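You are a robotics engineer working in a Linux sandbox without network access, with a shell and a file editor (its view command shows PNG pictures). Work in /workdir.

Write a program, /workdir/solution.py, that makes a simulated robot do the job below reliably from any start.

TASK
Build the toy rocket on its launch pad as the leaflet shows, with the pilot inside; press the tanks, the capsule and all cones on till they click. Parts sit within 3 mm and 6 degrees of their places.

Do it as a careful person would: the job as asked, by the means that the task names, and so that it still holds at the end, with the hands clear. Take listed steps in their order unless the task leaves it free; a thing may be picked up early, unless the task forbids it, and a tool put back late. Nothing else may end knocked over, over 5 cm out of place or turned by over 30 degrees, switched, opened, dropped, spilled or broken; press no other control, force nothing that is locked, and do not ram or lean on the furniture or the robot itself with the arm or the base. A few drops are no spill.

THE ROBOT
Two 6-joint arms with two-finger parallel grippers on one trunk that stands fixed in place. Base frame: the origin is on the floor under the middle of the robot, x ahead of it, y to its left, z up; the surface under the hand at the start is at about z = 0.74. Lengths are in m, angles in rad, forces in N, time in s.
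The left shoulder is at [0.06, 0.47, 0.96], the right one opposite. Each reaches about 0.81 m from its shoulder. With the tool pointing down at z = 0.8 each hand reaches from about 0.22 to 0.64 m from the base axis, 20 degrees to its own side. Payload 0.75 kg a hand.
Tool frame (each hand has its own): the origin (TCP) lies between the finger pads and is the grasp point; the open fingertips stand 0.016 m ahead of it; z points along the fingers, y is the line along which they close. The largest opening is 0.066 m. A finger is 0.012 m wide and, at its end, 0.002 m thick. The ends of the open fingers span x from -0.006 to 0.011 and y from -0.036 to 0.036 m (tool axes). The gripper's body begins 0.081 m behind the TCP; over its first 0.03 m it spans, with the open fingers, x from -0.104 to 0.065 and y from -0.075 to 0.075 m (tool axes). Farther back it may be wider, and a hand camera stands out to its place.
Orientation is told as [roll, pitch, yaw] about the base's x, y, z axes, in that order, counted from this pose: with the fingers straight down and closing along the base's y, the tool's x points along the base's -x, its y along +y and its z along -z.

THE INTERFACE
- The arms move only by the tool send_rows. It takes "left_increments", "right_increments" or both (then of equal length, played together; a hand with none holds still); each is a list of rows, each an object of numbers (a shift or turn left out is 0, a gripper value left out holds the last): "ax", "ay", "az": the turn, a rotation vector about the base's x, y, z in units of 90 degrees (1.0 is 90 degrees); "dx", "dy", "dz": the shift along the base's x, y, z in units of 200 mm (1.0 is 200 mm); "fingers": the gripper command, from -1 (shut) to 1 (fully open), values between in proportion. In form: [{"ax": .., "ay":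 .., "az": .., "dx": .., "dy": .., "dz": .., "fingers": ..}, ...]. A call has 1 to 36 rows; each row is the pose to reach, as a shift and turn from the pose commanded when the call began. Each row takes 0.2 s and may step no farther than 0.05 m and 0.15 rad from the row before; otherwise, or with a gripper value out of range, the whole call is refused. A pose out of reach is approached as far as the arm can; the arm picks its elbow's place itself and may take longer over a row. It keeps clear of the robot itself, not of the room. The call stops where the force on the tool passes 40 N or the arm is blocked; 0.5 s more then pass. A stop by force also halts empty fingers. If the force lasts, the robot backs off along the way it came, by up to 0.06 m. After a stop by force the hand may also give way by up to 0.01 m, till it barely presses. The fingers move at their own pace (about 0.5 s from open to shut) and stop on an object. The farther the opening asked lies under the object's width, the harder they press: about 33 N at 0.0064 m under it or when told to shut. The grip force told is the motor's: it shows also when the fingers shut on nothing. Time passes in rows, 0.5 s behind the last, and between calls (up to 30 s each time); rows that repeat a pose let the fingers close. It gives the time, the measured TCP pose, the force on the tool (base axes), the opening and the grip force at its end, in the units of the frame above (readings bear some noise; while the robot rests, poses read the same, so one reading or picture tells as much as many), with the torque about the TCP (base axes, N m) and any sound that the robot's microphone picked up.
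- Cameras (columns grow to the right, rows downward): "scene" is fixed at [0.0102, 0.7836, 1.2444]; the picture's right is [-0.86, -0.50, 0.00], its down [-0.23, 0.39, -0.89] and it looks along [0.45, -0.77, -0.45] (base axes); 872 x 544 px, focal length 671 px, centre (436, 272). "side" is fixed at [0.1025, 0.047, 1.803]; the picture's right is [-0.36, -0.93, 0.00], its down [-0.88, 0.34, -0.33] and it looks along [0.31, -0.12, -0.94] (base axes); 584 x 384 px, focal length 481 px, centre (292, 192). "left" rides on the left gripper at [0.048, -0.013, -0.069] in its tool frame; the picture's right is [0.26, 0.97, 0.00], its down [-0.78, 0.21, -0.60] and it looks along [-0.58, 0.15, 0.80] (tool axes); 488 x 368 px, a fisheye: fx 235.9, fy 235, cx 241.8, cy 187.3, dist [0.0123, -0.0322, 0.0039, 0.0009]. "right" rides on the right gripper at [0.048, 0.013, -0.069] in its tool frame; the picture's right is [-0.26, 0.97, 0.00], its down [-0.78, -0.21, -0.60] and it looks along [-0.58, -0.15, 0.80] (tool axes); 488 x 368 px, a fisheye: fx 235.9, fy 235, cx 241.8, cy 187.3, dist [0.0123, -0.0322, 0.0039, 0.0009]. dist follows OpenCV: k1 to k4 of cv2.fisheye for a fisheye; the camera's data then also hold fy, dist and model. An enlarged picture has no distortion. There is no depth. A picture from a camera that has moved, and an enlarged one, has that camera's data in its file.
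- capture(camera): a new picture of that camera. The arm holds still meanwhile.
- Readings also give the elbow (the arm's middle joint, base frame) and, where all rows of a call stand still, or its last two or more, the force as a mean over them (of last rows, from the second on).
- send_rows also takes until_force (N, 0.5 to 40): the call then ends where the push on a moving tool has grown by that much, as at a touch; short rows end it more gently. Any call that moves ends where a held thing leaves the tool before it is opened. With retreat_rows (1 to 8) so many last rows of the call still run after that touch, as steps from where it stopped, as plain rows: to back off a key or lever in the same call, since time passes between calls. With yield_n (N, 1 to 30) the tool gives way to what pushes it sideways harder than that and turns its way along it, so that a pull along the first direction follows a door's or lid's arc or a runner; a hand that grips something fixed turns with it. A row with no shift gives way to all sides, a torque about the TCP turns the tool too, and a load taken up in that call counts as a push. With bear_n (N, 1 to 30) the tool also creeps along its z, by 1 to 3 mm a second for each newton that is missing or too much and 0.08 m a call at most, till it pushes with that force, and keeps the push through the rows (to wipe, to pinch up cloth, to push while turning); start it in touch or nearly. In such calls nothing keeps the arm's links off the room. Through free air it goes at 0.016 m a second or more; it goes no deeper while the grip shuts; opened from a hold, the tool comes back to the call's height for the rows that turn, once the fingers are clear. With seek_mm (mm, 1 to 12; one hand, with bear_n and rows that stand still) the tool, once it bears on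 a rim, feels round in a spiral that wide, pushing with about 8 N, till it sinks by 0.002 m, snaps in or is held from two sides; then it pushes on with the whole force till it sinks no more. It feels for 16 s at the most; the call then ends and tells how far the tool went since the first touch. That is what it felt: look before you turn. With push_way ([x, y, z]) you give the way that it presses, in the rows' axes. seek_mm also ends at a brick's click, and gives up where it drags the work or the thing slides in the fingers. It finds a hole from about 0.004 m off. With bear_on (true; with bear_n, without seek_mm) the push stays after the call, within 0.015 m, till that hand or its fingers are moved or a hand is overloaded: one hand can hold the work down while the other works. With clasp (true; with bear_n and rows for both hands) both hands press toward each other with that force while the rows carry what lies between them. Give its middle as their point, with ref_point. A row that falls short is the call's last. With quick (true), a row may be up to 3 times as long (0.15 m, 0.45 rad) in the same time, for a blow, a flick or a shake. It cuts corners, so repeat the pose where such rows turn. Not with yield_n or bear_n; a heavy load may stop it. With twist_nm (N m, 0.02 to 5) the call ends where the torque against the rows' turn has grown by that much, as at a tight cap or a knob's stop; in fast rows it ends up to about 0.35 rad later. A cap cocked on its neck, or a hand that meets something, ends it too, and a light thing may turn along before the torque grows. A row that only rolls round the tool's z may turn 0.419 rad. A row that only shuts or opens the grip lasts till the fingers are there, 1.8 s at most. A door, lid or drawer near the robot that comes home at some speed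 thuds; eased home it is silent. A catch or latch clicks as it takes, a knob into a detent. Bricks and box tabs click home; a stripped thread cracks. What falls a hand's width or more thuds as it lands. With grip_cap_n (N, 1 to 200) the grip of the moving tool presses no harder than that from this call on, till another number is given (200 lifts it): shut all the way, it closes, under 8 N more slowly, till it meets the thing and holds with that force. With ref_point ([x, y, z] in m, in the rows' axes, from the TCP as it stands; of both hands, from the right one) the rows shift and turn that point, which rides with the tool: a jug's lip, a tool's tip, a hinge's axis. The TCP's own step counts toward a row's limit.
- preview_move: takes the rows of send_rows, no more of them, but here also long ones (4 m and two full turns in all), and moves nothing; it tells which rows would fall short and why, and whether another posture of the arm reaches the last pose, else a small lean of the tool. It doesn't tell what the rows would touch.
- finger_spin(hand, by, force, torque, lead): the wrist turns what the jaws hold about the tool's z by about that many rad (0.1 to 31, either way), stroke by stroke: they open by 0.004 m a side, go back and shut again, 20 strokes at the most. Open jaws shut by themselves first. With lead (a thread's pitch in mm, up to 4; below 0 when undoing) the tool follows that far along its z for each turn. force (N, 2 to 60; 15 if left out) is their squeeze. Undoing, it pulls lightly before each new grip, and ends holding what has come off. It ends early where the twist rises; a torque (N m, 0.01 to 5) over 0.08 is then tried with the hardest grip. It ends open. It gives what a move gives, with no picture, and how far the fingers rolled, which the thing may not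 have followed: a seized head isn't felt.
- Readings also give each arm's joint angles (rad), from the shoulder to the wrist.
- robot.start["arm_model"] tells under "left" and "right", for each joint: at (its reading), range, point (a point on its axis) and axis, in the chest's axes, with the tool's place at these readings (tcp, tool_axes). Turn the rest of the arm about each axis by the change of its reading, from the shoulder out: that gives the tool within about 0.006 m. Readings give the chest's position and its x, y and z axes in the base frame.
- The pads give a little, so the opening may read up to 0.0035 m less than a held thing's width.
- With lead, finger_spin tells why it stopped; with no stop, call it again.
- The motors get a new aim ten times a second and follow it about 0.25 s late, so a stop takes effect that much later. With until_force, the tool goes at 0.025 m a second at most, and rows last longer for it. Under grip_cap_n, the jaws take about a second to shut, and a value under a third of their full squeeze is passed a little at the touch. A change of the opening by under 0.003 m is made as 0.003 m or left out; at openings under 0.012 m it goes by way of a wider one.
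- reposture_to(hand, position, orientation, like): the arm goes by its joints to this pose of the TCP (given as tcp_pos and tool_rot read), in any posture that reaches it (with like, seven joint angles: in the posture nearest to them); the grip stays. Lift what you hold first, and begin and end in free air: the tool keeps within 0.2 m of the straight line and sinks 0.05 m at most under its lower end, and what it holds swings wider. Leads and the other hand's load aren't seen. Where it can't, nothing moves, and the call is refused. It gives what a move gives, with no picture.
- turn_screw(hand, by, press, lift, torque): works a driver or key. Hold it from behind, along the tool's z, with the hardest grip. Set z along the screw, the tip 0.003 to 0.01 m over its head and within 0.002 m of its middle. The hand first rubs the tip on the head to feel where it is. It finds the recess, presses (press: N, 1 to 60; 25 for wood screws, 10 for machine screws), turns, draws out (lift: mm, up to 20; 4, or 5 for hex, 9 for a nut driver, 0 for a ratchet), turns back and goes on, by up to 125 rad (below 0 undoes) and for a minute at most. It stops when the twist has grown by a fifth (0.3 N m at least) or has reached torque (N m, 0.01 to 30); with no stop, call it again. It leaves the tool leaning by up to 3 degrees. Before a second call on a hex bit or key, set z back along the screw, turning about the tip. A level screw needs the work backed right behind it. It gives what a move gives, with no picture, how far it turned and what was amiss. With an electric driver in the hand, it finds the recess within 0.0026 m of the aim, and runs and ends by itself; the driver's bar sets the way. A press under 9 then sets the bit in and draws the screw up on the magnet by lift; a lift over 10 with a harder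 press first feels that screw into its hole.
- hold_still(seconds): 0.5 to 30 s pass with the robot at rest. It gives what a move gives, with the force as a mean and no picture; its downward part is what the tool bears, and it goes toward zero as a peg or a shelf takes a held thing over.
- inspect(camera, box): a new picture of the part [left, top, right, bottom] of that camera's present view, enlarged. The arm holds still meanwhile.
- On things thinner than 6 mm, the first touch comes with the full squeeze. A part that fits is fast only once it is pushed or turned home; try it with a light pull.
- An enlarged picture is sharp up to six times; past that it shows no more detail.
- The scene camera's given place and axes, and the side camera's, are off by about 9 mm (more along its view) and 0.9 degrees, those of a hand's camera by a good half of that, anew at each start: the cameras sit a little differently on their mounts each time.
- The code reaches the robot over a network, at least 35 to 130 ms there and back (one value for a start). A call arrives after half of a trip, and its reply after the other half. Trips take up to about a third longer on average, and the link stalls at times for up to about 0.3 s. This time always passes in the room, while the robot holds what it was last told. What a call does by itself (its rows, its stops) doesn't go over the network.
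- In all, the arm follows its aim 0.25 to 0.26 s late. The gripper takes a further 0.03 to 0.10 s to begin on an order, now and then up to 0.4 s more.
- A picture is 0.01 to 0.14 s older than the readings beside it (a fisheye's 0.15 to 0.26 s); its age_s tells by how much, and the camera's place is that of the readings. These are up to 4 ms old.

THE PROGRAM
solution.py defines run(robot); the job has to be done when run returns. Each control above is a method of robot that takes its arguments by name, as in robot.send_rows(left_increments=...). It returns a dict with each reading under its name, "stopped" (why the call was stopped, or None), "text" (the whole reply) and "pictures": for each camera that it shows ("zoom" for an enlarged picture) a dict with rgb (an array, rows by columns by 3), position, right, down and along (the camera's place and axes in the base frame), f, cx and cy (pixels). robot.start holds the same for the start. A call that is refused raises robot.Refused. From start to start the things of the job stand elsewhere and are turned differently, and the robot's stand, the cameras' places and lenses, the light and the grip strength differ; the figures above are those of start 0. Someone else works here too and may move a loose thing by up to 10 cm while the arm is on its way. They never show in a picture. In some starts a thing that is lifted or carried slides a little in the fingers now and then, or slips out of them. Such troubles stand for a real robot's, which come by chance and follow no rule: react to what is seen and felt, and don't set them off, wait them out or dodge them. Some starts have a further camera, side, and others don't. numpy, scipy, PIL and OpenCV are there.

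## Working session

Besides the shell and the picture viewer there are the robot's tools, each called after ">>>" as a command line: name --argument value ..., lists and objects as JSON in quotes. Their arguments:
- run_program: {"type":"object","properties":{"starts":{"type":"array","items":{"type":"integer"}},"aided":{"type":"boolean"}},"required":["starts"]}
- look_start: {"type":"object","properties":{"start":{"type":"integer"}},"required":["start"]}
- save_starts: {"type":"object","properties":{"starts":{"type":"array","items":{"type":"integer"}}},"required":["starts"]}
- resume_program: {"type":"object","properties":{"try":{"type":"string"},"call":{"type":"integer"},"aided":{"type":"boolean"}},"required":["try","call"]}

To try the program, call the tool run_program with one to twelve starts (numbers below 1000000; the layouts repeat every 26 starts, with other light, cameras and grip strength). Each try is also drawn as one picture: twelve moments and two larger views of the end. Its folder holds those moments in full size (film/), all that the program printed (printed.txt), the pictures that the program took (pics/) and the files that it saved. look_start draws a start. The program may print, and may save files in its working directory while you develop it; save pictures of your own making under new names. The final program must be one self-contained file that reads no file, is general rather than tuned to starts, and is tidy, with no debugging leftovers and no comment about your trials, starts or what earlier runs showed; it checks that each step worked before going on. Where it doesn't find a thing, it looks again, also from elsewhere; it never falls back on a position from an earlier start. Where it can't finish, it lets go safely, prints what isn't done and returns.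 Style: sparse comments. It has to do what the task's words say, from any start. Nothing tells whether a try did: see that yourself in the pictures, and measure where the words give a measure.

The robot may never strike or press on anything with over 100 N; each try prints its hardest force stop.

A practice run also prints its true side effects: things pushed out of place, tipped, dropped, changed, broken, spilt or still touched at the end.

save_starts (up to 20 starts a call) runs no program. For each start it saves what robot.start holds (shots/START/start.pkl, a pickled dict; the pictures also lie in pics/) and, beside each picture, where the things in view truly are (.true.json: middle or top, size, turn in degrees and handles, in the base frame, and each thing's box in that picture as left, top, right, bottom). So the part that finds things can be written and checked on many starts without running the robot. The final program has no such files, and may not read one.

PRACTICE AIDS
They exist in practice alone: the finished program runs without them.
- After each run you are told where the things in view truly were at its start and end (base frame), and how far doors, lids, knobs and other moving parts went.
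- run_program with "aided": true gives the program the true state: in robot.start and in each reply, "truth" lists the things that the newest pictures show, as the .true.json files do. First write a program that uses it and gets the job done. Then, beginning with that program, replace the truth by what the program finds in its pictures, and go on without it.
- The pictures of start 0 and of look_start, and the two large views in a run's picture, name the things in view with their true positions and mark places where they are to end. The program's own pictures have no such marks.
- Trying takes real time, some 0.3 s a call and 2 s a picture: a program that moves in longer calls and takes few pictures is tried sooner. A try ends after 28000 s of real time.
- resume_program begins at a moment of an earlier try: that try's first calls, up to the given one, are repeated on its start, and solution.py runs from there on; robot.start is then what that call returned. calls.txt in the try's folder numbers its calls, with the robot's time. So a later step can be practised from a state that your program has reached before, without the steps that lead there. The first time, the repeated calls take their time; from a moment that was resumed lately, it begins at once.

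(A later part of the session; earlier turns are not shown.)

```bash
cd /workdir; sed -n 609,895p solution.py
```

```text
# ---------------------------------------------------------------- the arms

TABLE = 0.74
OPEN = 0.066
FLAW_SIZE = np.r_[[0.04] * 6, [0.006] * 3, [0.007] * 3, [0.01] * 7]
STIFFNESS = np.array([250, 255, 250, 35, 100, 8])
SAG = np.array([0, -0.022, -0.011, 0, 0, 0])
FRICTION = np.array([0.005, 0.014, 0.009, 0.002, 0.002, 0.006])
FINGERTIP = np.array([0.003, 0.0, 0.012])
USUAL_FLAWS = np.r_[np.zeros(12), 0.0, 0.02, 0.01, -0.015, -0.008, 0.0, 0.005]


class Trouble(Exception):
    """A step did not go as planned and may be tried again."""


def about_z(a):
    c, s = np.cos(a), np.sin(a)
    return np.array([[c, -s, 0], [s, c, 0], [0, 0, 1]])


def about_y(a):
    c, s = np.cos(a), np.sin(a)
    return np.array([[c, 0, s], [0, 1, 0], [-s, 0, c]])


def pointing(p, tilt, yaw):
    """The tool at p, its fingers swung out from straight down by tilt, toward yaw."""
    return pose(about_z(yaw) @ about_y(np.pi - tilt), p)


class Chain:
    """The nominal kinematics of an arm: shoulder, elbow and a spherical wrist."""

    def __init__(self, start, side):
        model = start["arm_model"][side]
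        point = np.array(model["point"])
        self.shoulder = point[1] + np.round(start["chest position"], 2)
        upper = point[3] - point[1]
        self.upper, self.fore, self.hand = norm(upper), norm(point[5] - point[3]), norm(model["tcp"] - point[5])
        self.crook = np.arctan2(upper @ np.cross(model["axis"][1], UP), upper[2]) - model["at"][1]
        self.limits = np.delete(model["range"], 2, 0)
        self.stretch = 0.98 * (self.upper + self.fore)

    def forward(self, q):
        base = about_z(q[0])
        fore = base @ about_y(q[1] + q[2])
        R = fore @ about_z(q[3]) @ about_y(q[4]) @ about_z(q[5])
        elbow = self.shoulder + self.upper * (base @ about_y(q[1] + self.crook))[:, 2]
        return pose(R, elbow + self.fore * fore[:, 2] + self.hand * R[:, 2])

    def inverse(self, T):
        """The joints for pose T; a wrist out of reach is drawn in toward the shoulder."""
        w = T[:3, 3] - self.hand * T[:3, 2] - self.shoulder
        out = min(np.hypot(w[0], w[1]), np.sqrt(max(self.stretch ** 2 - w[2] ** 2, 0.01)))
        d, pitch = np.hypot(out, w[2]), np.arctan2(out, w[2])
        a, b = (np.arccos(np.clip((u * u + d * d - v * v) / (2 * u * d), -1, 1))
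                for u, v in ((self.upper, self.fore), (self.fore, self.upper)))
        M = (about_z(heading(w)) @ about_y(pitch + b)).T @ T[:3, :3]
        return np.array([heading(w), pitch - a - self.crook, a + b + self.crook, np.arctan2(M[1, 2], M[0, 2]),
                         np.arccos(np.clip(M[2, 2], -1, 1)), np.arctan2(M[2, 1], -M[2, 0])])

    def axes(self, q):
        """The joints' axes and a point on each."""
        base = about_z(q[0])
        fore = base @ about_y(q[1] + q[2])
        roll = fore @ about_z(q[3])
        elbow = self.shoulder + self.upper * (base @ about_y(q[1] + self.crook))[:, 2]
        wrist = elbow + self.fore * fore[:, 2]
        return (np.array([UP, base[:, 1], base[:, 1], fore[:, 2], roll[:, 1], (roll @ about_y(q[4]))[:, 2]]),
                np.array([self.shoulder, self.shoulder, elbow, wrist, wrist, wrist]))

    def bent(self, q, flaws):
        """How far the true joints lie from their readings: offsets and sag under gravity."""
        axes = self.axes(q)[0]
        x, y, _ = axes[5]
        hand = axes @ [-y, x, 0]
        upper, fore, k = np.sin(q[1] + self.crook), np.sin(q[1] + q[2]), flaws[12:]
        return flaws[:6] + [0, k[0] * upper + k[1] * fore + k[2] * hand[1], k[3] * fore + k[4] * hand[2],
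                            k[5] * hand[3], k[6] * hand[4], 0]


class Arm:
    """One arm with its camera. Poses are true ones, as far as the calibration (flaws, tip) knows."""

    def __init__(self, robot, side):
        self.robot, self.side, self.sign = robot, side, 1 if side == "left" else -1
        self.chain = Chain(robot.start, side)
        self.flaws, self.tip, self.gain = USUAL_FLAWS.copy(), np.zeros(3), 1.0
        self.snaps, self.adrift = 0, True
        self.read(robot.start)
        self.aim, self.lag = self.q, np.array([-0.0055, -0.007, -0.004, -0.003, -0.002, -0.006])
        self.settled, self.last_lag = np.zeros(6), self.lag
        self.lens = View(robot.start["pictures"][side])
        self.mount = inv(self.chain.forward(self.q)) @ self.lens.told
        self.seen_tip = apply(inv(self.mount), FINGERTIP)

    def read(self, reply):
        R = Rotation.from_euler("xyz", reply[self.side + "_tool_rot"]).as_matrix() @ about_y(np.pi)
        self.q = self.chain.inverse(pose(R, reply[self.side + "_tcp_pos"]))
        self.width = reply[self.side + "_width"]
        self.force = np.array(reply[self.side + "_ft_force"])

    def call(self, control, **arguments):
        """Sends one call and listens for parts that snap home or pop off again."""
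        try:
            reply = getattr(self.robot, control)(**arguments)
        except self.robot.Refused as refusal:
            raise Trouble(f"{control} was refused: {refusal}")
        heard = " ".join(line for line in reply["text"].splitlines() if line.startswith("heard"))
        self.snaps += heard.count("snap") - heard.count("pop")
        return reply

    def tool(self, q=None):
        q = self.q if q is None else q
        return self.chain.forward(q + self.chain.bent(q, self.flaws)) @ pose(None, self.tip)

    def hand(self):
        return fingers(self.width), self.tool()

    def camera(self, q, flaws=None):
        flaws = self.flaws if flaws is None else flaws
        return self.chain.forward(q + self.chain.bent(q, flaws)) @ nudged(self.mount, flaws[6:12])

    def tip_offset(self, flaws):
        return apply(nudged(self.mount, flaws[6:12]), self.seen_tip) - FINGERTIP

    def joints(self, T):
        true = self.chain.inverse(T @ pose(None, -self.tip))
        return true - self.chain.bent(true - self.chain.bent(true, self.flaws), self.flaws)

    def play(self, qs, width=None):
        """Commands these joint readings one after the other, in as many rows as it takes."""
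        steps = [self.aim]
        for q in np.clip(qs, *(self.chain.limits + [0.04, -0.04]).T):
            last = steps[-1]
            d = gap(self.chain.forward(q), self.chain.forward(last))
            n = int(max(norm(d[:3]) / 0.04, norm(d[3:]) / 0.13, np.abs(q - last).max() / 0.2)) + 1
            steps += [last + (q - last) * (i + 1) / n for i in range(n)]
        for first in range(1, len(steps), 36):
            origin, part = self.chain.forward(self.aim), steps[first:first + 36]
            moves = [gap(self.chain.forward(q), origin) / np.repeat([0.2, np.pi / 2], 3) for q in part]
            rows = [dict(zip(("dx", "dy", "dz", "ax", "ay", "az"), map(float, m))) for m in moves]
            if width is not None:
                rows[0]["fingers"] = float(np.clip(2 * width / OPEN - 1, -1, 1))
            reply = self.call("send_rows", **{self.side + "_increments": rows})
            self.read(reply)
            self.aim = part[-1]
            self.adrift |= "out of reach" in reply["text"]
            behind = gap(self.chain.forward(self.aim), self.chain.forward(self.q))
            if reply["stopped"] or norm(behind[:3]) > 0.09 or norm(behind[3:]) > 0.4:
                self.aim, self.adrift = self.q, True
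                raise Trouble(f"the {self.side} arm {reply['stopped'] or 'does not get there'}")

    def reset(self, q):
        """Goes to q by an absolute command, so that the commanded pose is known again."""
        T = self.chain.forward(q)
        angles = Rotation.from_matrix(T[:3, :3] @ about_y(np.pi)).as_euler("xyz")
        self.read(self.call("reposture_to", hand=self.side, position=T[:3, 3].tolist(), orientation=angles.tolist()))
        self.aim, self.adrift = q, False

    def route(self, poses):
        """Joints along straight lines through these poses; the wrist turns as its joints would."""
        qs = [self.aim]
        for T in poses:
            a, b = qs[-1], self.joints(T)
            p = self.tool(a)[:3, 3]
            d = gap(self.tool(b), self.tool(a))
            n = int(max(norm(d[:3]) / 0.033, norm(d[3:]) / 0.11, np.abs(b - a).max() / 0.11)) + 1
            for s in np.arange(1, n) / n:
                between = a + s * (b - a)
                q = self.joints(pose(self.tool(between)[:3, :3], p + s * d[:3]))
                qs.append(q if np.abs(q - between).max() < 0.6 else between)
            qs += [b, b]
        return qs[1:]

    def move(self, *poses, width=None):
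        self.play(self.route(poses), width)

    def grip(self, width):
        self.play([self.aim], width)

    def run_up(self, q):
        """A posture above q from which every joint comes down to q against its friction."""
        high = q + [0.014, -0.042, -0.03, 0, 0, 0]
        wrist = self.chain.axes(high)[1][5]
        R = self.chain.forward(q)[:3, :3]
        d = self.chain.inverse(pose(R, wrist + self.chain.hand * R[:, 2]))[3:] - q[3:]
        down = self.chain.inverse(shifted(self.chain.forward(q), -0.01 * UP))[3:] - q[3:]
        way = np.where(np.abs(down) > 0.002, -np.sign(down), np.where(d < 0, -1, 1))
        return np.r_[high[:3], q[3:] + way * np.maximum(way * d, 0.018)]

    def settle(self, T, via=(), width=None):
        """Comes down to T in the way that repeats best, allowing for the lag seen before."""
        q = self.joints(T)
        up = self.run_up(q) - q
        way = np.r_[1, 1, 1, np.sign(up[3:])]
        again = np.abs(q - self.settled).max() < 0.08
        lag = self.last_lag if again else self.lag
        aim = q + lag * way
        lead = self.route([*via, self.tool(aim + up)])
        self.play(lead + [aim + s * up for s in (0.65, 0.35, 0.12, 0, 0)], width)
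        seen = (aim - self.q) * way
        self.lag = self.lag + 0.2 * np.clip(seen - self.lag, -0.006, 0.006)
        self.settled, self.last_lag = q, lag + 0.8 * np.clip(seen - lag, -0.008, 0.008)

    def creep(self, shift, rows=3):
        """Goes on from the commanded pose by a short straight way."""
        T = self.tool(self.aim)
        self.play([self.joints(shifted(T, shift * min(k / rows, 1))) for k in range(1, rows + 2)])

    def rise(self, height):
        """Lifts the hand straight up, after taking up the joints' friction."""
        line = [self.joints(shifted(self.tool(), z * UP)) for z in np.linspace(0, height, int(height / 0.012) + 2)]
        slack = SAG + FRICTION * np.clip((line[-1] - line[0]) / 0.006, -1, 1)
        self.play([q + slack for q in line + line[-1:]])

    def sink(self, shift):
        """Creeps on in short steps and ends early where something holds the hand back."""
        start, steps = self.tool()[:3, 3], int(norm(shift) / 0.007) + 1
        for k in range(1, steps + 1):
            self.creep(shift / steps, 2)
            if (start + shift * k / steps - self.tool()[:3, 3]) @ unit(shift) > 0.004:
                break

    def push(self, q, point, *forces):
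        """From the command q, which brings a held part into touch, bears on it at a point with these forces."""
        axes, pivots = self.chain.axes(q)
        aims = [q + np.cross(axes, point - pivots) @ force / STIFFNESS for force in forces]
        self.play([(self.aim + aims[0]) / 2, *aims, aims[-1]])

    def wiggle(self, point, down):
        """Bears lightly on a held part that has caught, and leans it to all sides in turn."""
        touch = self.q + self.lag * [0, 1, 1, 0, 0, 0]
        sides = [5 * np.sin(np.pi * k / 26) ** 0.5 * level(k * np.pi / 6) for k in range(1, 26)]
        self.push(touch, point, *(5 * down + side for side in sides), 5 * down)

    def look(self, points=None, margin=10):
        """A picture, enlarged on these points if any are given. It carries the camera's pose."""
        picture = None
        if points is not None:
            uv = self.lens.project(apply(inv(self.camera(self.q)), points))
            low, high = np.maximum(uv.min(0) - margin, 0), np.minimum(uv.max(0) + margin, self.lens.size)
            if (high - low).min() > 16 and (high - low).max() < 400:
                box = [int(v) for v in (*low, *high)]
                picture = self.call("inspect", camera=self.side, box=box)["pictures"]["zoom"]
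        view = View(picture or self.call("capture", camera=self.side)["pictures"][self.side], self.gain)
        view.q = self.chain.inverse(view.told @ inv(self.mount))
        view.arm, view.width = self, self.width
        return self.placed(view)

    def placed(self, view):
        view.pose = self.camera(view.q)
        view.C = inv(view.pose)
        view.hand = (fingers(view.width), self.tool(view.q))
        return view


def calibrate(arms, T, sightings):
    """Fits the arms' flaws and the pad's place to (view, fit) sightings of it; gives that place and their misses."""
    n, seen = len(USUAL_FLAWS) * len(arms), []
    for view, found in sightings:
        R = np.kron(np.eye(2), view.C[:3, :3])
        doubt = 4 * np.linalg.inv(R @ found.info @ R.T) + np.diag(np.repeat([0.4 * MM, 0.2 * DEG], 3) ** 2)
        seen.append((view.arm, view.q, view.C @ found.T, np.linalg.cholesky(np.linalg.inv(doubt)).T))

    def unpack(x):
        return dict(zip(arms, x[:n].reshape(len(arms), -1))), upright(x[n:n + 3], x[n + 3])

    def misfit(x):
        flaws, place = unpack(x)
        errors = [[(place[2, 3] - TABLE) / (2 * MM)]]
        for arm in arms:
            errors += [(flaws[arm] - USUAL_FLAWS) / FLAW_SIZE, arm.tip_offset(flaws[arm]) / (1.2 * MM)]
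        for arm, q, S, weight in seen:
            e = weight @ gap(inv(arm.camera(q, flaws[arm])) @ place, S)
            errors.append(e / (1 + e @ e / 40) ** 0.35)
        return np.concatenate(errors)

    x = np.concatenate([arm.flaws for arm in arms] + [[*T[:2, 3], TABLE, heading(T[:3, 0])]])
    flaws, place = unpack(least_squares(misfit, x, x_scale=0.01, max_nfev=15, ftol=1e-3).x)
    for arm in arms:
        arm.flaws, arm.tip = flaws[arm], arm.tip_offset(flaws[arm])
    return place, np.array([norm(gap(arm.camera(q) @ S, place)[:3]) for arm, q, S, _ in seen])


# ---------------------------------------------------------------- finding things
```

```bash
cd /workdir; sed -n 1099,1605p solution.py
```

```text
# ---------------------------------------------------------------- planning

ALL_ROUND = np.arange(24) * 15 * DEG
HOLDER = Shape(slab([(-2, 0), (-2, 20), (9, 20), (9, 0)], 7, GREY),
               slab([(23, 0), (23, 12), (43, 12), (43, 0)], 8, GREY))


class Kind:
    """How a kind of part is found, held and put on. Lengths are given in mm."""

    def __init__(self, name, side, colour, grip, width, entry=0, click=False, drop=3, turns=0, ways=ALL_ROUND,
                 stances=1, falls=(90, 180), across=(0, 1, 0)):
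        self.name, self.side, self.colour, self.shape = name, side, colour, SHAPES[name]
        self.grip, self.width, self.entry, self.drop = np.array(grip) * MM, width * MM, entry * MM, drop * MM
        self.frame = pose(swing((0, 1, 0), across), self.grip)
        self.opening = min(OPEN, self.width + 0.022)
        self.top = self.shape.corners[:, 2].max()
        self.over = max(self.top - self.grip[2], 0.012)
        self.click, self.round, self.ways = click, not turns, ways
        self.yaws = np.arange(turns) * 2 * np.pi / turns if turns else ALL_ROUND
        self.stances = [spun(k * 2 * np.pi / max(turns, 1) / stances) for k in range(stances)]
        self.fallen = [resting(self.shape, about_z(a) @ rot([b * DEG, 0, 0])) for a in ALL_ROUND[::2] for b in falls]

    def grasp(self, tilt, way):
        """The tool's pose in the part's frame."""
        return self.frame @ pointing((0, 0, 0), tilt, way) @ pose(None, -FINGERTIP)

    def reach(self, T, G):
        """The tool's pose for the grasp G of a part at T, with the fingertips kept off what it lies on."""
        floor = min(corners(self.shape, T)[:, 2].min(), TABLE + 0.008)
        depth = floor - apply(T @ G, hand_points(self.opening))[:, 2].min()
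        return shifted(T @ G, np.clip(depth, 0, 0.005) * UP)

    def grasps(self):
        """The grasps by which the part can be put on, in rows of equal tilt."""
        tilts = np.arange(-28, 36 if self.name == "fin" else 50, 7) * DEG
        return [(tilt, [self.grasp(tilt, way) for way in self.ways]) for tilt in tilts]


def fan(middles, half):
    return np.array([m + d for m in middles for d in range(-half, half + 1, 15)]) * DEG


KINDS = {kind.name: kind for kind in (
    Kind("pad", None, YELLOW, (0, 0, 47), 16, 0, turns=2, ways=fan((0, 90, 180, 270), 0)),
    Kind("bell", "left", BLACK, (0, 0, 17), 34, 41),
    Kind("tail", "left", WHITE, (0, 0, 24), 52, 21, turns=4, ways=fan((0, 90, 180, 270), 15), stances=3),
    Kind("fin", "right", RED, (17, 0, 43), 4, 40, drop=27, turns=1, ways=fan((180,), 0), stances=12, falls=(90, -90)),
    Kind("fuel", "left", ORANGE, (0, 0, 22), 52, 10, True),
    Kind("booster", "right", WHITE, (0, 0, 114), 12, 14),
    Kind("yoke", "right", BLACK, (0, 0, 4), 52, 16, turns=2, ways=fan((0, 180), 30), stances=12, falls=(0,)),
    Kind("cone", "right", RED, (0, 0, 11), 26, 9, True),
    Kind("oxygen", "left", WHITE, (0, 0, 17), 52, 10, True),
    Kind("adapter", "left", BLACK, (0, 0, 10.5), 52, 10, True),
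    Kind("capsule", "left", BLUE, (0, 0, 13), 38, 10, True),
    Kind("pilot", "left", GREEN, (0, 0, 28), 15, 20, drop=5),
    Kind("nose", "left", RED, (0, 0, 10.5), 38, 19, True))}
ROUND_POST = Kind("pad", None, YELLOW, (0, 0, 30), 22, 0, turns=2)
TAIL_ON_PAD = Kind("pad", None, YELLOW, (0, 0, 68), 52, 0, turns=2, ways=fan((0, 90, 180, 270), 15))
TAIL_ON_PAD.over = 0.022
SPARE_HOLDS = {
    "fin": [Kind("fin", None, RED, (34, 0, 17), 4, ways=(0, np.pi)),
            Kind("fin", None, RED, (29, 0, 22.6), 23, ways=(0, np.pi), across=(0.755, 0, 0.656))],
    "booster": [Kind("booster", None, WHITE, (0, 0, 55), 26)],
    "pilot": [Kind("pilot", None, GREEN, (0, 0, 7), 15)]}
KINDS["yoke"].stances = [raised(T, 0.015) for T in KINDS["yoke"].stances]


def seat(z, x=0.0, yaw=0.0):
    return spun(yaw * DEG) @ pose(None, (x * MM, 0, z * MM))


# The leaflet's steps, each with its seats in the pad's frame.
STEPS = [("bell", [seat(16)]), ("tail", [seat(36)]), ("fin", [seat(18, 17, a) for a in (45, 135, 225, 315)]),
         ("fuel", [seat(80)]), ("booster", [seat(16, 41), seat(16, -41)]), ("yoke", [seat(120)]),
         ("cone", [seat(126, 41), seat(126, -41)]), ("oxygen", [seat(126)]), ("adapter", [seat(158)]),
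         ("capsule", [seat(178)]), ("pilot", [seat(192)]), ("nose", [seat(204)])]


def disc(radius):
    n = int(round(radius / Survey.STEP))
    return (np.hypot(*np.mgrid[-n:n + 1, -n:n + 1]) <= n + 0.3).astype(np.uint8)


@functools.cache
def hand_points(width):
    """Points on the outside of the fingers, the camera and the gripper's body, in the tool's frame."""
    tips = [(x, side * (width / MM / 2 + y), z) for z in (16, 8, -2, -14, -28, -42, -56) for side in (-1, 1)
            for x in np.linspace(-2 - 0.34 * (16 - z), 9 + 0.2 * (16 - z), 3)
            for y in (1, min(2 + 0.43 * (16 - z), 25))]
    body = [(x, y, -81) for x in np.linspace(-104, 65, 13) for y in np.linspace(-75, 75, 11)]
    back = [(x, y, z) for x, y, _ in body if x in (-104, 65) or abs(y) == 75 for z in (-111, -150)]
    camera = [(x, y, -64) for x in (35, 48, 61) for y in (-26, -13, 0, 13, 26)]
    return np.array(tips + body + back + camera) * MM


class Terrain:
    """A height map of the table with these (shape, pose) bodies on it."""

    MARGINS = ((0, 0, 12), (3, 0, 5), (6, 1, 2), (12, 3, 0.7), (21, 6, 0.3))

    def __init__(self, floor, wall, bodies):
        self.height, self.wall = floor.astype(np.float32), wall
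        for shape, T in bodies:
            i, j = Survey.index(corners(shape, T))
            box = np.s_[i.min():i.max() + 1, j.min():j.max() + 1]
            eye = T[:3, 3] + 5 * UP
            P = Survey.point(*np.mgrid[box], T[2, 3])
            rays = unit(P.reshape(-1, 3) - eye)
            z = eye[2] + rays[:, 2] * cast([(shape, shifted(T, -eye))], rays)[0]
            self.height[box] = np.maximum(self.height[box], z.reshape(P.shape[:2]))
        self.grown = [(cv2.dilate(self.height, disc(r * MM)) + up * MM, weight) for r, up, weight in self.MARGINS]

    def crowding(self, P):
        """The cost of having these points so near to things."""
        at = Survey.index(P)
        cost = sum(weight * norm(np.clip((height[at] - P[:, 2]) / 0.005, 0, 1)) for height, weight in self.grown)
        return cost + (max(self.wall + 0.04 - P[:, 1].min(), 0) / 0.005) ** 2

    def highest(self, a, b, radius):
        """The highest point within radius of the line from a to b."""
        band = np.zeros(Survey.SIZE, np.uint8)
        ends = [tuple(int(k) for k in Survey.index(p)[::-1]) for p in (a, b)]
        cv2.line(band, *ends, 1, int(2 * radius / Survey.STEP))
        return float(self.height[band > 0].max())


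def strain(arm, T, wall):
    """The cost of a tool pose near full stretch, the shoulder or a joint's end, or with the elbow near the wall."""
    chain, q = arm.chain, arm.joints(T)
    spare = np.minimum(q - chain.limits[:, 0], chain.limits[:, 1] - q).min()
    span = norm(T[:3, 3] - chain.hand * T[:3, 2] - chain.shoulder)
    elbow = chain.shoulder + chain.upper * np.sin(q[1] + chain.crook) * level(q[0] + arm.flaws[0])
    excess = [(span - 0.54) / 0.015, (0.235 - span) / 0.01, (35 * DEG - q[4]) / (7 * DEG), (0.35 - spare) / 0.06,
              (0.082 - np.hypot(max(0.25 - elbow[0], 0), elbow[1] - wall)) / 0.0025]
    return norm(np.maximum(excess, 0)) ** 2 + 0.25 * (q[3] ** 2 + q[5] ** 2)


def effort(arm, T, rise, terrain, points):
    """The cost of working at the tool pose T and from rise above it."""
    return max(strain(arm, S, terrain.wall) for S in (T, shifted(T, rise * UP))) + terrain.crowding(apply(T, points))


def best_seat(arm, kind, place, hold, terrain):
    """The cost and the best turn of a part about its seat, when it lies at hold in the tool's frame."""
    points = hand_points(min(kind.opening, kind.width + 0.012))
    return min((effort(arm, place @ spun(yaw) @ inv(hold), kind.entry + 0.02, terrain, points), yaw)
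               for yaw in kind.yaws)


def fit_grasps(arm, kind, place, terrain):
    """Each usual grasp with the cost of putting the part on its place by it."""
    for tilt, row in kind.grasps():
        putting = None
        for G in row:
            if putting is None or not kind.round:
                putting = best_seat(arm, kind, place, inv(G), terrain)[0]
            yield 1.5 * putting + min(((tilt - 20 * DEG) / (15 * DEG)) ** 2, 4), G


def repeats(G, failed):
    """The cost of a grasp for being like those that failed."""
    return 2 * sum(norm(gap(G, other)[3:]) < 0.2 for other in failed)


def taking(arm, by, T, G, terrain, failed):
    """The cost of taking the part at T by this hold and grasp."""
    return effort(arm, by.reach(T, G), 0.05, terrain, hand_points(by.opening)) + repeats(G, failed)


def cheapest(options, count=1):
    return sorted(options, key=lambda option: option[0])[:count]


def best_grasp(arm, kind, T, place, terrain, failed):
    """The cost and the best grasp for taking the part at T to its place."""
    return cheapest((cost + taking(arm, kind, T, G, terrain, failed), G)
                    for cost, G in fit_grasps(arm, kind, place, terrain))[0]


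def clashes(by, S, kind, grasps):
    """For each of a part's usual grasps, the cost of its nearness to a hand that has the part by the grasp S."""
    giver, points = cKDTree(apply(S, hand_points(by.width))), hand_points(kind.opening)
    room = 0.008 + 0.2 * (FINGERTIP[2] - points[:, 2])
    return [10 * norm(np.clip(1 - giver.query(apply(G, points))[0] / room, 0, 1)) for G in grasps]


def best_spare(arm, kind, holds, T, terrain, failed):
    """The cost, hold and grasp for taking a fallen part such that the other hand can take it over."""
    usual = [kind.grasp(28 * DEG, way) for way in kind.ways]
    options = [(taking(arm, by, T, S, terrain, failed), by, S) for by in holds for way in by.ways
               for S in (by.grasp(tilt, way) for tilt in ALL_ROUND) if (T @ S)[2, 2] < -0.6]
    return cheapest((cost + min(clashes(by, S, kind, usual)), by, S) for cost, by, S in cheapest(options, 24))[0]


def best_meeting(giver, taker, part, place, terrain):
    """The taker's grasp and the part's pose for passing it from hand to hand."""
    S, points = inv(part.hold), hand_points(OPEN)
    costs, grasps = zip(*fit_grasps(taker, part.kind, place, terrain))
    costs = np.add(costs, clashes(part.by, S, part.kind, grasps)) + [3 * repeats(G, part.grasps) for G in grasps]
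    grasps = cheapest(zip(costs, grasps), 8)
    tools = [pointing([x, y * taker.sign, z], tilt * DEG, yaw) for x, y in ((0.33, 0.05), (0.4, 0.1), (0.33, 0.15))
             for z in (0.92, 1.0, 1.08) for tilt in (-15, 5, 25, 45) for yaw in ALL_ROUND]
    tools = cheapest(((effort(taker, T, 0.08, terrain, points) + 10 * T[2, 3], T) for T in tools), 250)
    return cheapest((first + second + effort(giver, T @ inv(G) @ S, -0.03, terrain, points), G, T @ inv(G))
                    for first, G in grasps for second, T in tools)[0][1:]


# ---------------------------------------------------------------- the job

STATION = np.array([0.39, -0.02])
BENCH_HEIGHT, STAND_HEIGHT, TABLE_LENGTH = 0.125, 0.14, 1.02
TABLE_VIEWS = ((-0.10, 0.10, 0.95, 15, -20), (-0.14, 0.32, 0.99, 5, 0), (-0.02, 0.38, 0.98, 15, -65),
               (-0.06, 0.22, 0.98, 10, 45))


class Part:
    def __init__(self, kind, T, side=None):
        self.kind, self.shape, self.T, self.side = kind, kind.shape, T, side
        self.arm = self.by = self.taken = self.hold = self.gripped = self.bound = self.seat = None
        self.snaps, self.misses, self.lost, self.grasps, self.awkward = 0, 0, 0, [], False

    def clicked(self):
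        return self.arm.snaps > self.snaps

    def middle(self):
        return apply(self.T, self.shape.middle)

    def doubt(self, shift, tilt):
        return spread(self.T, shift, tilt, 0.01 if self.kind.round else tilt)


class Job:
    def __init__(self, robot):
        self.arms = {side: Arm(robot, side) for side in ("left", "right")}
        self.floor, self.wall = np.full(Survey.SIZE, TABLE), -np.inf
        self.pad, self.origin, self.free = None, None, None
        self.loose, self.fixtures, self.built = [], [], []

    # ---- the scene

    def rocket(self):
        return Shape(Placed(SHAPES["pad"], np.eye(4)), *(Placed(kind.shape, T) for kind, T in self.built))

    def bodies(self, without=None):
        parts = [(p.shape, p.T) for p in self.loose if p is not without and p.hold is None]
        return parts + ([] if self.pad is None or without is self.pad else [(self.rocket(), self.pad.T)])

    def terrain(self, without=None):
        return Terrain(self.floor, self.wall, self.bodies(without) + self.fixtures)

    def neighbours(self, part):
        return [(s, T) for s, T in self.bodies(part) if norm(T[:2, 3] - part.T[:2, 3]) < 0.13]

    def over(self, arm, goal, part=None):
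        """Two poses that lead the hand and what it holds over everything to above the goal."""
        here = arm.tool()
        hang = 0.02
        if part is not None and part.hold is not None:
            hang = max(hang, *(T[2, 3] - corners(part.shape, T @ part.hold)[:, 2].min() for T in (here, goal)))
        z = self.terrain().highest(here[:3, 3], goal[:3, 3], 0.11) + hang + 0.04
        return [shifted(T, max(z - T[2, 3], 0.0) * UP) for T in (here, goal)]

    def park(self, arm):
        home = pointing([0.3, 0.33 * arm.sign, 1.03], 10 * DEG, 0)
        if norm(gap(home, arm.tool())[:3]) > 0.05:
            arm.move(*self.over(arm, home), home, width=OPEN)
        if arm.adrift:
            arm.reset(arm.joints(home))

    def other(self, arm):
        return self.arms["left" if arm.side == "right" else "right"]

    def use(self, arm):
        """This arm, with the other one out of its way."""
        self.park(self.other(arm))
        return arm

    # ---- finding things

    def tour(self, arm, middle):
        """Pictures of this arm's half of the table, and enlarged ones of the pad where it shows."""
        views, zooms = [], []
        for x, y, z, tilt, yaw in TABLE_VIEWS:
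            T = pointing([middle[0] + x, middle[1] + y * arm.sign, z], tilt * DEG, yaw * DEG * arm.sign)
            arm.move(*self.over(arm, T), width=OPEN)
            self.glance(arm, views, zooms)
        return views, zooms

    def glance(self, arm, views, zooms):
        views.append(arm.look())
        guess = spot_pad(views[-1])
        if guess is not None and not self.built:
            zooms.append((arm.look(corners(SHAPES["pad"], guess), 15), guess))
        return guess

    def explore(self):
        """Looks over the table with both hands and calibrates the arms on the pad."""
        views, zooms = {}, []
        for arm in self.arms.values():
            arm.reset(arm.joints(pointing([0.3, 0.33 * arm.sign, 1.03], 10 * DEG, 0)))
        for arm in self.arms.values():
            views[arm], guess = [], None
            for x, y in ((0.36, 0.14), (0.42, 0.05), (0.3, 0.05)):
                arm.move(pointing([x, y * arm.sign, 1.02], 8 * DEG, -10 * DEG * arm.sign), width=OPEN)
                arm.gain = arm.gain * balance(arm.look())
                guess = self.glance(arm, views[arm], zooms)
                if guess is not None:
                    break
            if guess is None:
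                raise Trouble("the launch pad is not in sight")
            more = self.tour(arm, guess[:3, 3])
            views[arm] += more[0]
            zooms += more[1]
            self.park(arm)
            find_fingers(arm, views[arm])
        self.sight_pad(zooms)
        for arm in views:
            views[arm] = [arm.placed(view) for view in views[arm]]
        self.map_floor(Survey(sum(views.values(), [])))
        for arm in views:
            self.search(arm, views[arm], [kind for kind in KINDS.values() if kind.side == arm.side])
        self.fixtures = [(HOLDER, p.T) for p in self.loose if p.kind.name == "fin"]

    def sight_pad(self, zooms):
        fits = [(view, turned_pad(view.arm.placed(view), guess)) for view, guess in zooms]
        fits = [(view, ways) for view, ways in fits if max(f.score for f in ways) > 0.55 and ways[0].count > 120]
        if len({view.arm for view, _ in fits}) < 2:
            raise Trouble("the launch pad does not show clearly")

        def like(ways, T):
            return max(ways, key=lambda f: abs(f.T[:3, 0] @ T[:3, 0]))

        T = max((f.T for f in max(fits, key=lambda v: v[1][0].score * v[1][0].count)[1]),
                key=lambda T: sum(like(ways, T).score for _, ways in fits))
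        sightings = [(view, like(ways, T)) for view, ways in fits]
        for _, found in sightings:
            found.T = found.T @ spun(np.pi * (found.T[:3, 0] @ T[:3, 0] < 0))
        T, misses = calibrate(list(self.arms.values()), T, sightings)
        if np.mean(misses < 0.004) < 0.6:
            raise Trouble("the views of the launch pad do not agree")
        self.pad, self.origin = Part(KINDS["pad"], T), T[:3, 3]

    def map_floor(self, survey):
        """Marks the boards, their pegs, the leaflet and the furniture, and where the table is bare."""
        wood, grey = (survey.tinted(colour, TABLE + 0.005) for colour in (WOOD, WHITE))
        boards = cv2.morphologyEx((wood > 0.5).astype(np.uint8), cv2.MORPH_OPEN, disc(0.006))
        boards = cv2.morphologyEx(boards, cv2.MORPH_CLOSE, disc(0.024)) > 0
        X, Y, _ = np.moveaxis(Survey.grid(0.0), -1, 0)
        x, y = X - self.origin[0], Y - self.origin[1]
        notch = find_notch(grey, (np.abs(x - 0.12) < 0.15) & (np.abs(y - 0.43) < 0.12))
        bench = BENCH_HEIGHT * ((X > notch[0] - 0.006) & (Y > notch[1] - 0.003))
        leaflet = np.clip(2 * (x - 0.115), 0, 0.26) * (np.abs(y) < 0.25)
        pegs = boards * (0.006 + 0.006 * (grey > 0.75))
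        self.floor = TABLE + np.maximum.reduce([pegs, leaflet, bench, STAND_HEIGHT * (X < 0.17)])
        self.wall = notch[1] - TABLE_LENGTH
        self.free = (self.floor <= TABLE) & ((grey > 0.4) | (np.hypot(x, y) < 0.1))

    def wanted(self, kind):
        """How many parts of this kind are not on the rocket yet."""
        return len(dict(STEPS)[kind.name]) - sum(k is kind for k, _ in self.built)

    def candidates(self, survey, kind, count, region, again):
        """Scored poses for so many parts of a kind; on a second look also for parts that have fallen over."""
        def scored(T):
            doubt = Part(kind, T).doubt(0.005, 0.12)
            fits = [fit(view, kind.shape, T, doubt, (), (5, 4, 3)) for view in survey.views]
            return sum(f.score * f.count for f in fits) / (sum(f.count for f in fits) + 10), T

        hits = [scored(T) for T in survey.find(kind.shape, kind.colour, kind.stances, region, count + 3)]
        if again:
            seeds = [T for _, T in hits[:count]] + survey.find(kind.shape, kind.colour, kind.fallen, region, count + 1)
            fallen = [scored(tumbled(survey.sights, kind.shape, T).T) for T in seeds]
            hits += [(score - 0.04, T) for score, T in fallen]
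        return hits

    def search(self, arm, views, kinds, again=False):
        """Finds the parts of these kinds that are not known, and shares the likely spots out among them."""
        self.loose = [p for p in self.loose if not p.lost]
        for view in views if again else ():
            view.colours[covered(view, self.bodies())] = 0
        survey, grid = Survey(views), Survey.grid(0.0)
        x, y, _ = np.moveaxis(grid - self.origin, -1, 0)
        region = (np.abs(x + 0.04) < 0.25) & (np.abs(y * arm.sign - 0.29) < 0.27 + 0.06 * again)
        region &= (self.floor < TABLE + 0.1) & ((x < 0.11) | (np.abs(y) > 0.12))
        for part, radius in [(self.pad, 0.075)] + [(p, 0.02) for p in self.loose]:
            region &= np.linalg.norm((grid - part.middle())[..., :2], axis=-1) > radius
        kinds = [k for k in kinds for _ in range(self.wanted(k) - sum(p.kind is k for p in self.loose))]
        hits = [(score, Part(kind, T, arm.side)) for kind in dict.fromkeys(kinds)
                for score, T in self.candidates(survey, kind, kinds.count(kind), region, again)]
        spots = []
        for score, part in sorted(hits, key=lambda h: -h[0]):
            spot = next((s for at, s in spots if norm((at - part.middle())[:2]) < 0.025), None)
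            if spot is None:
                spots.append((part.middle(), spot := {}))
            spot.setdefault(part.kind, (score, part))
        table = np.reshape([spot.get(kind, [0])[0] for kind in kinds for _, spot in spots], (len(kinds), len(spots)))
        for i, j in zip(*linear_sum_assignment(-table ** 2)):
            if table[i, j] > 0.45:
                part = spots[j][1][kinds[i]][1]
                fits = [Fit(part.shape, part.T, survey.sights, part.T, part.doubt(0.005, tilt), (5, 4, 3))
                        for tilt in (0.005, 0.12)]
                part.T = max(fits, key=lambda f: f.score - 0.03 * (lean(f.T) > 2 * DEG)).T
                self.loose.append(part)

    def known(self, kind):
        """The parts of this kind, after another look over the table if one has got lost or none is known."""
        first = self.arms[kind.side]
        for arm in (first, self.other(first), None):
            parts = [p for p in self.loose if p.kind is kind]
            if parts and not any(p.lost for p in parts):
                return parts
            if arm is not None:
                kinds = [k for k in KINDS.values() if k is kind or k.side == arm.side]
                self.search(arm, self.tour(self.use(arm), self.origin)[0], kinds, True)
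        raise Trouble(f"no {kind.name} is in sight")

    def sight(self, arm, part, reach):
        """Looks closely at a part that rests within reach of its known place."""
        shape = self.rocket() if part is self.pad else part.shape
        around = corners(shape, part.T)
        view = arm.look(np.vstack([around + d for d in np.r_[np.eye(3), -np.eye(3)] * reach]))
        others = self.neighbours(part) + [self.other(arm).hand()]
        still = spread(part.T, reach / 2, 0.01, 0.01 if part.kind.round else 5 * reach)
        found = locate(view, shape, part.T, reach, still, others)
        if found.score < 0.7:
            turns = ([0.3 * level(a) for a in np.arange(6) * np.pi / 3] if part.kind.round
                     else [a * UP for a in (-0.35, -0.17, 0.17, 0.35)])
            guesses = [part.T] + [turned(part.T, turn, shape.middle) for turn in turns if reach > 0.005]
            other = max((locate(view, shape, T, reach, part.doubt(reach, 0.15), others, 1) for T in guesses),
                        key=lambda f: f.score)
            found = other if other.score > found.score + 0.04 else found
        sunk = part.T[2, 3] - found.T[2, 3]
        if abs(sunk) > 0.006:
            other = locate(view, shape, shifted(found.T, sunk * UP), 0.003, still, others, 1)
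            found = max(found, other, key=lambda f: f.score - 5 * abs(part.T[2, 3] - f.T[2, 3]))
        if found.score < 0.55 and reach > 0.01 and part.hold is None and part is not self.pad:
            fallen = tumbled([(view, view.C, [view.hand])], shape, found.T, (28, 14))
            if fallen.score > max(0.6, found.score + 0.15):
                part.T, part.lost = fallen.T, 0
                raise Trouble(f"the {part.kind.name} lies otherwise than it seemed")
        if found.score < (0.45 if reach > 0.01 else 0.33):
            part.lost += 1
            raise Trouble(f"the {part.kind.name} is not where it was")
        part.T, part.lost = found.T, 0

    # ---- taking

    def take(self, arm, part, by, plan):
        """Grips a part by a hold. plan() gives the grasp for the part's present pose."""
        grasp = plan()
        for attempt in range(4):
            above = shifted(part.T @ grasp, (by.over + 0.025) * UP)
            far = norm(gap(above, arm.tool()) * [1, 1, 0, 0.05, 0.05, 0.05]) > 0.02
            arm.settle(above, self.over(arm, above) if far else (), width=by.opening)
            self.sight(arm, part, 0.008 if attempt else 0.025)
            grasp = grasp if attempt else plan()
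            miss = gap(shifted(part.T @ grasp, (by.over + 0.025) * UP), arm.tool())
            if norm(miss[:3]) < 0.005 and norm(miss[3:]) < 5 * DEG:
                break
        part.grasps.append(grasp)
        for attempt in range(4):
            arm.settle(by.reach(part.T, grasp))
            self.sight(arm, part, 0.004)
            miss = inv(by.reach(part.T, grasp)) @ arm.tool()
            if np.abs(apply(miss, FINGERTIP) - FINGERTIP).max() < 0.0018:
                break
        taken = arm.tool()
        arm.grip(0.0)
        if abs(arm.width + 0.0015 - by.width) > min(0.005, by.width / 2):
            arm.grip(by.opening)
            raise Trouble(f"the fingers did not close on the {by.name}")
        hold = inv(taken) @ part.T
        part.hold = part.gripped = shifted(hold, [0, -apply(hold, by.grip)[1], 0])
        part.arm, part.by, part.taken, part.snaps = arm, by, taken, arm.snaps

    def let_go(self, arm, part):
        """Eases off, opens the fingers and draws them up."""
        arm.play([arm.q + 0.5 * arm.lag])
        arm.grip(min(OPEN, part.by.width + 0.014))
        part.hold = None
        arm.rise(part.by.over + 0.022)

    def hand_over(self, part, place):
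        """Holds a part out to the other hand, which takes it in the way it goes on."""
        giver, taker, opening = self.use(part.arm), self.other(part.arm), part.by.opening
        part.T = giver.tool() @ part.hold
        self.sight(giver, part, 0.008)
        part.hold = inv(giver.tool()) @ part.T
        grasp, meeting = best_meeting(giver, taker, part, self.pad.T @ place, self.terrain())
        offer = meeting @ inv(part.hold)
        up, over = self.over(giver, offer, part)
        giver.move(shifted(up, max(over[2, 3] - up[2, 3], 0) * UP), over, offer)
        part.T = giver.tool() @ part.hold
        taker.move(shifted(part.T @ grasp, (part.kind.over + 0.07) * UP))
        try:
            self.take(taker, part, part.kind, lambda: grasp)
        except Trouble:
            taker.rise(0.07)
            raise
        part.awkward = False
        giver.grip(opening)
        giver.move(raised(giver.tool(giver.aim), -0.07))

    # ---- the pad

    def station(self):
```

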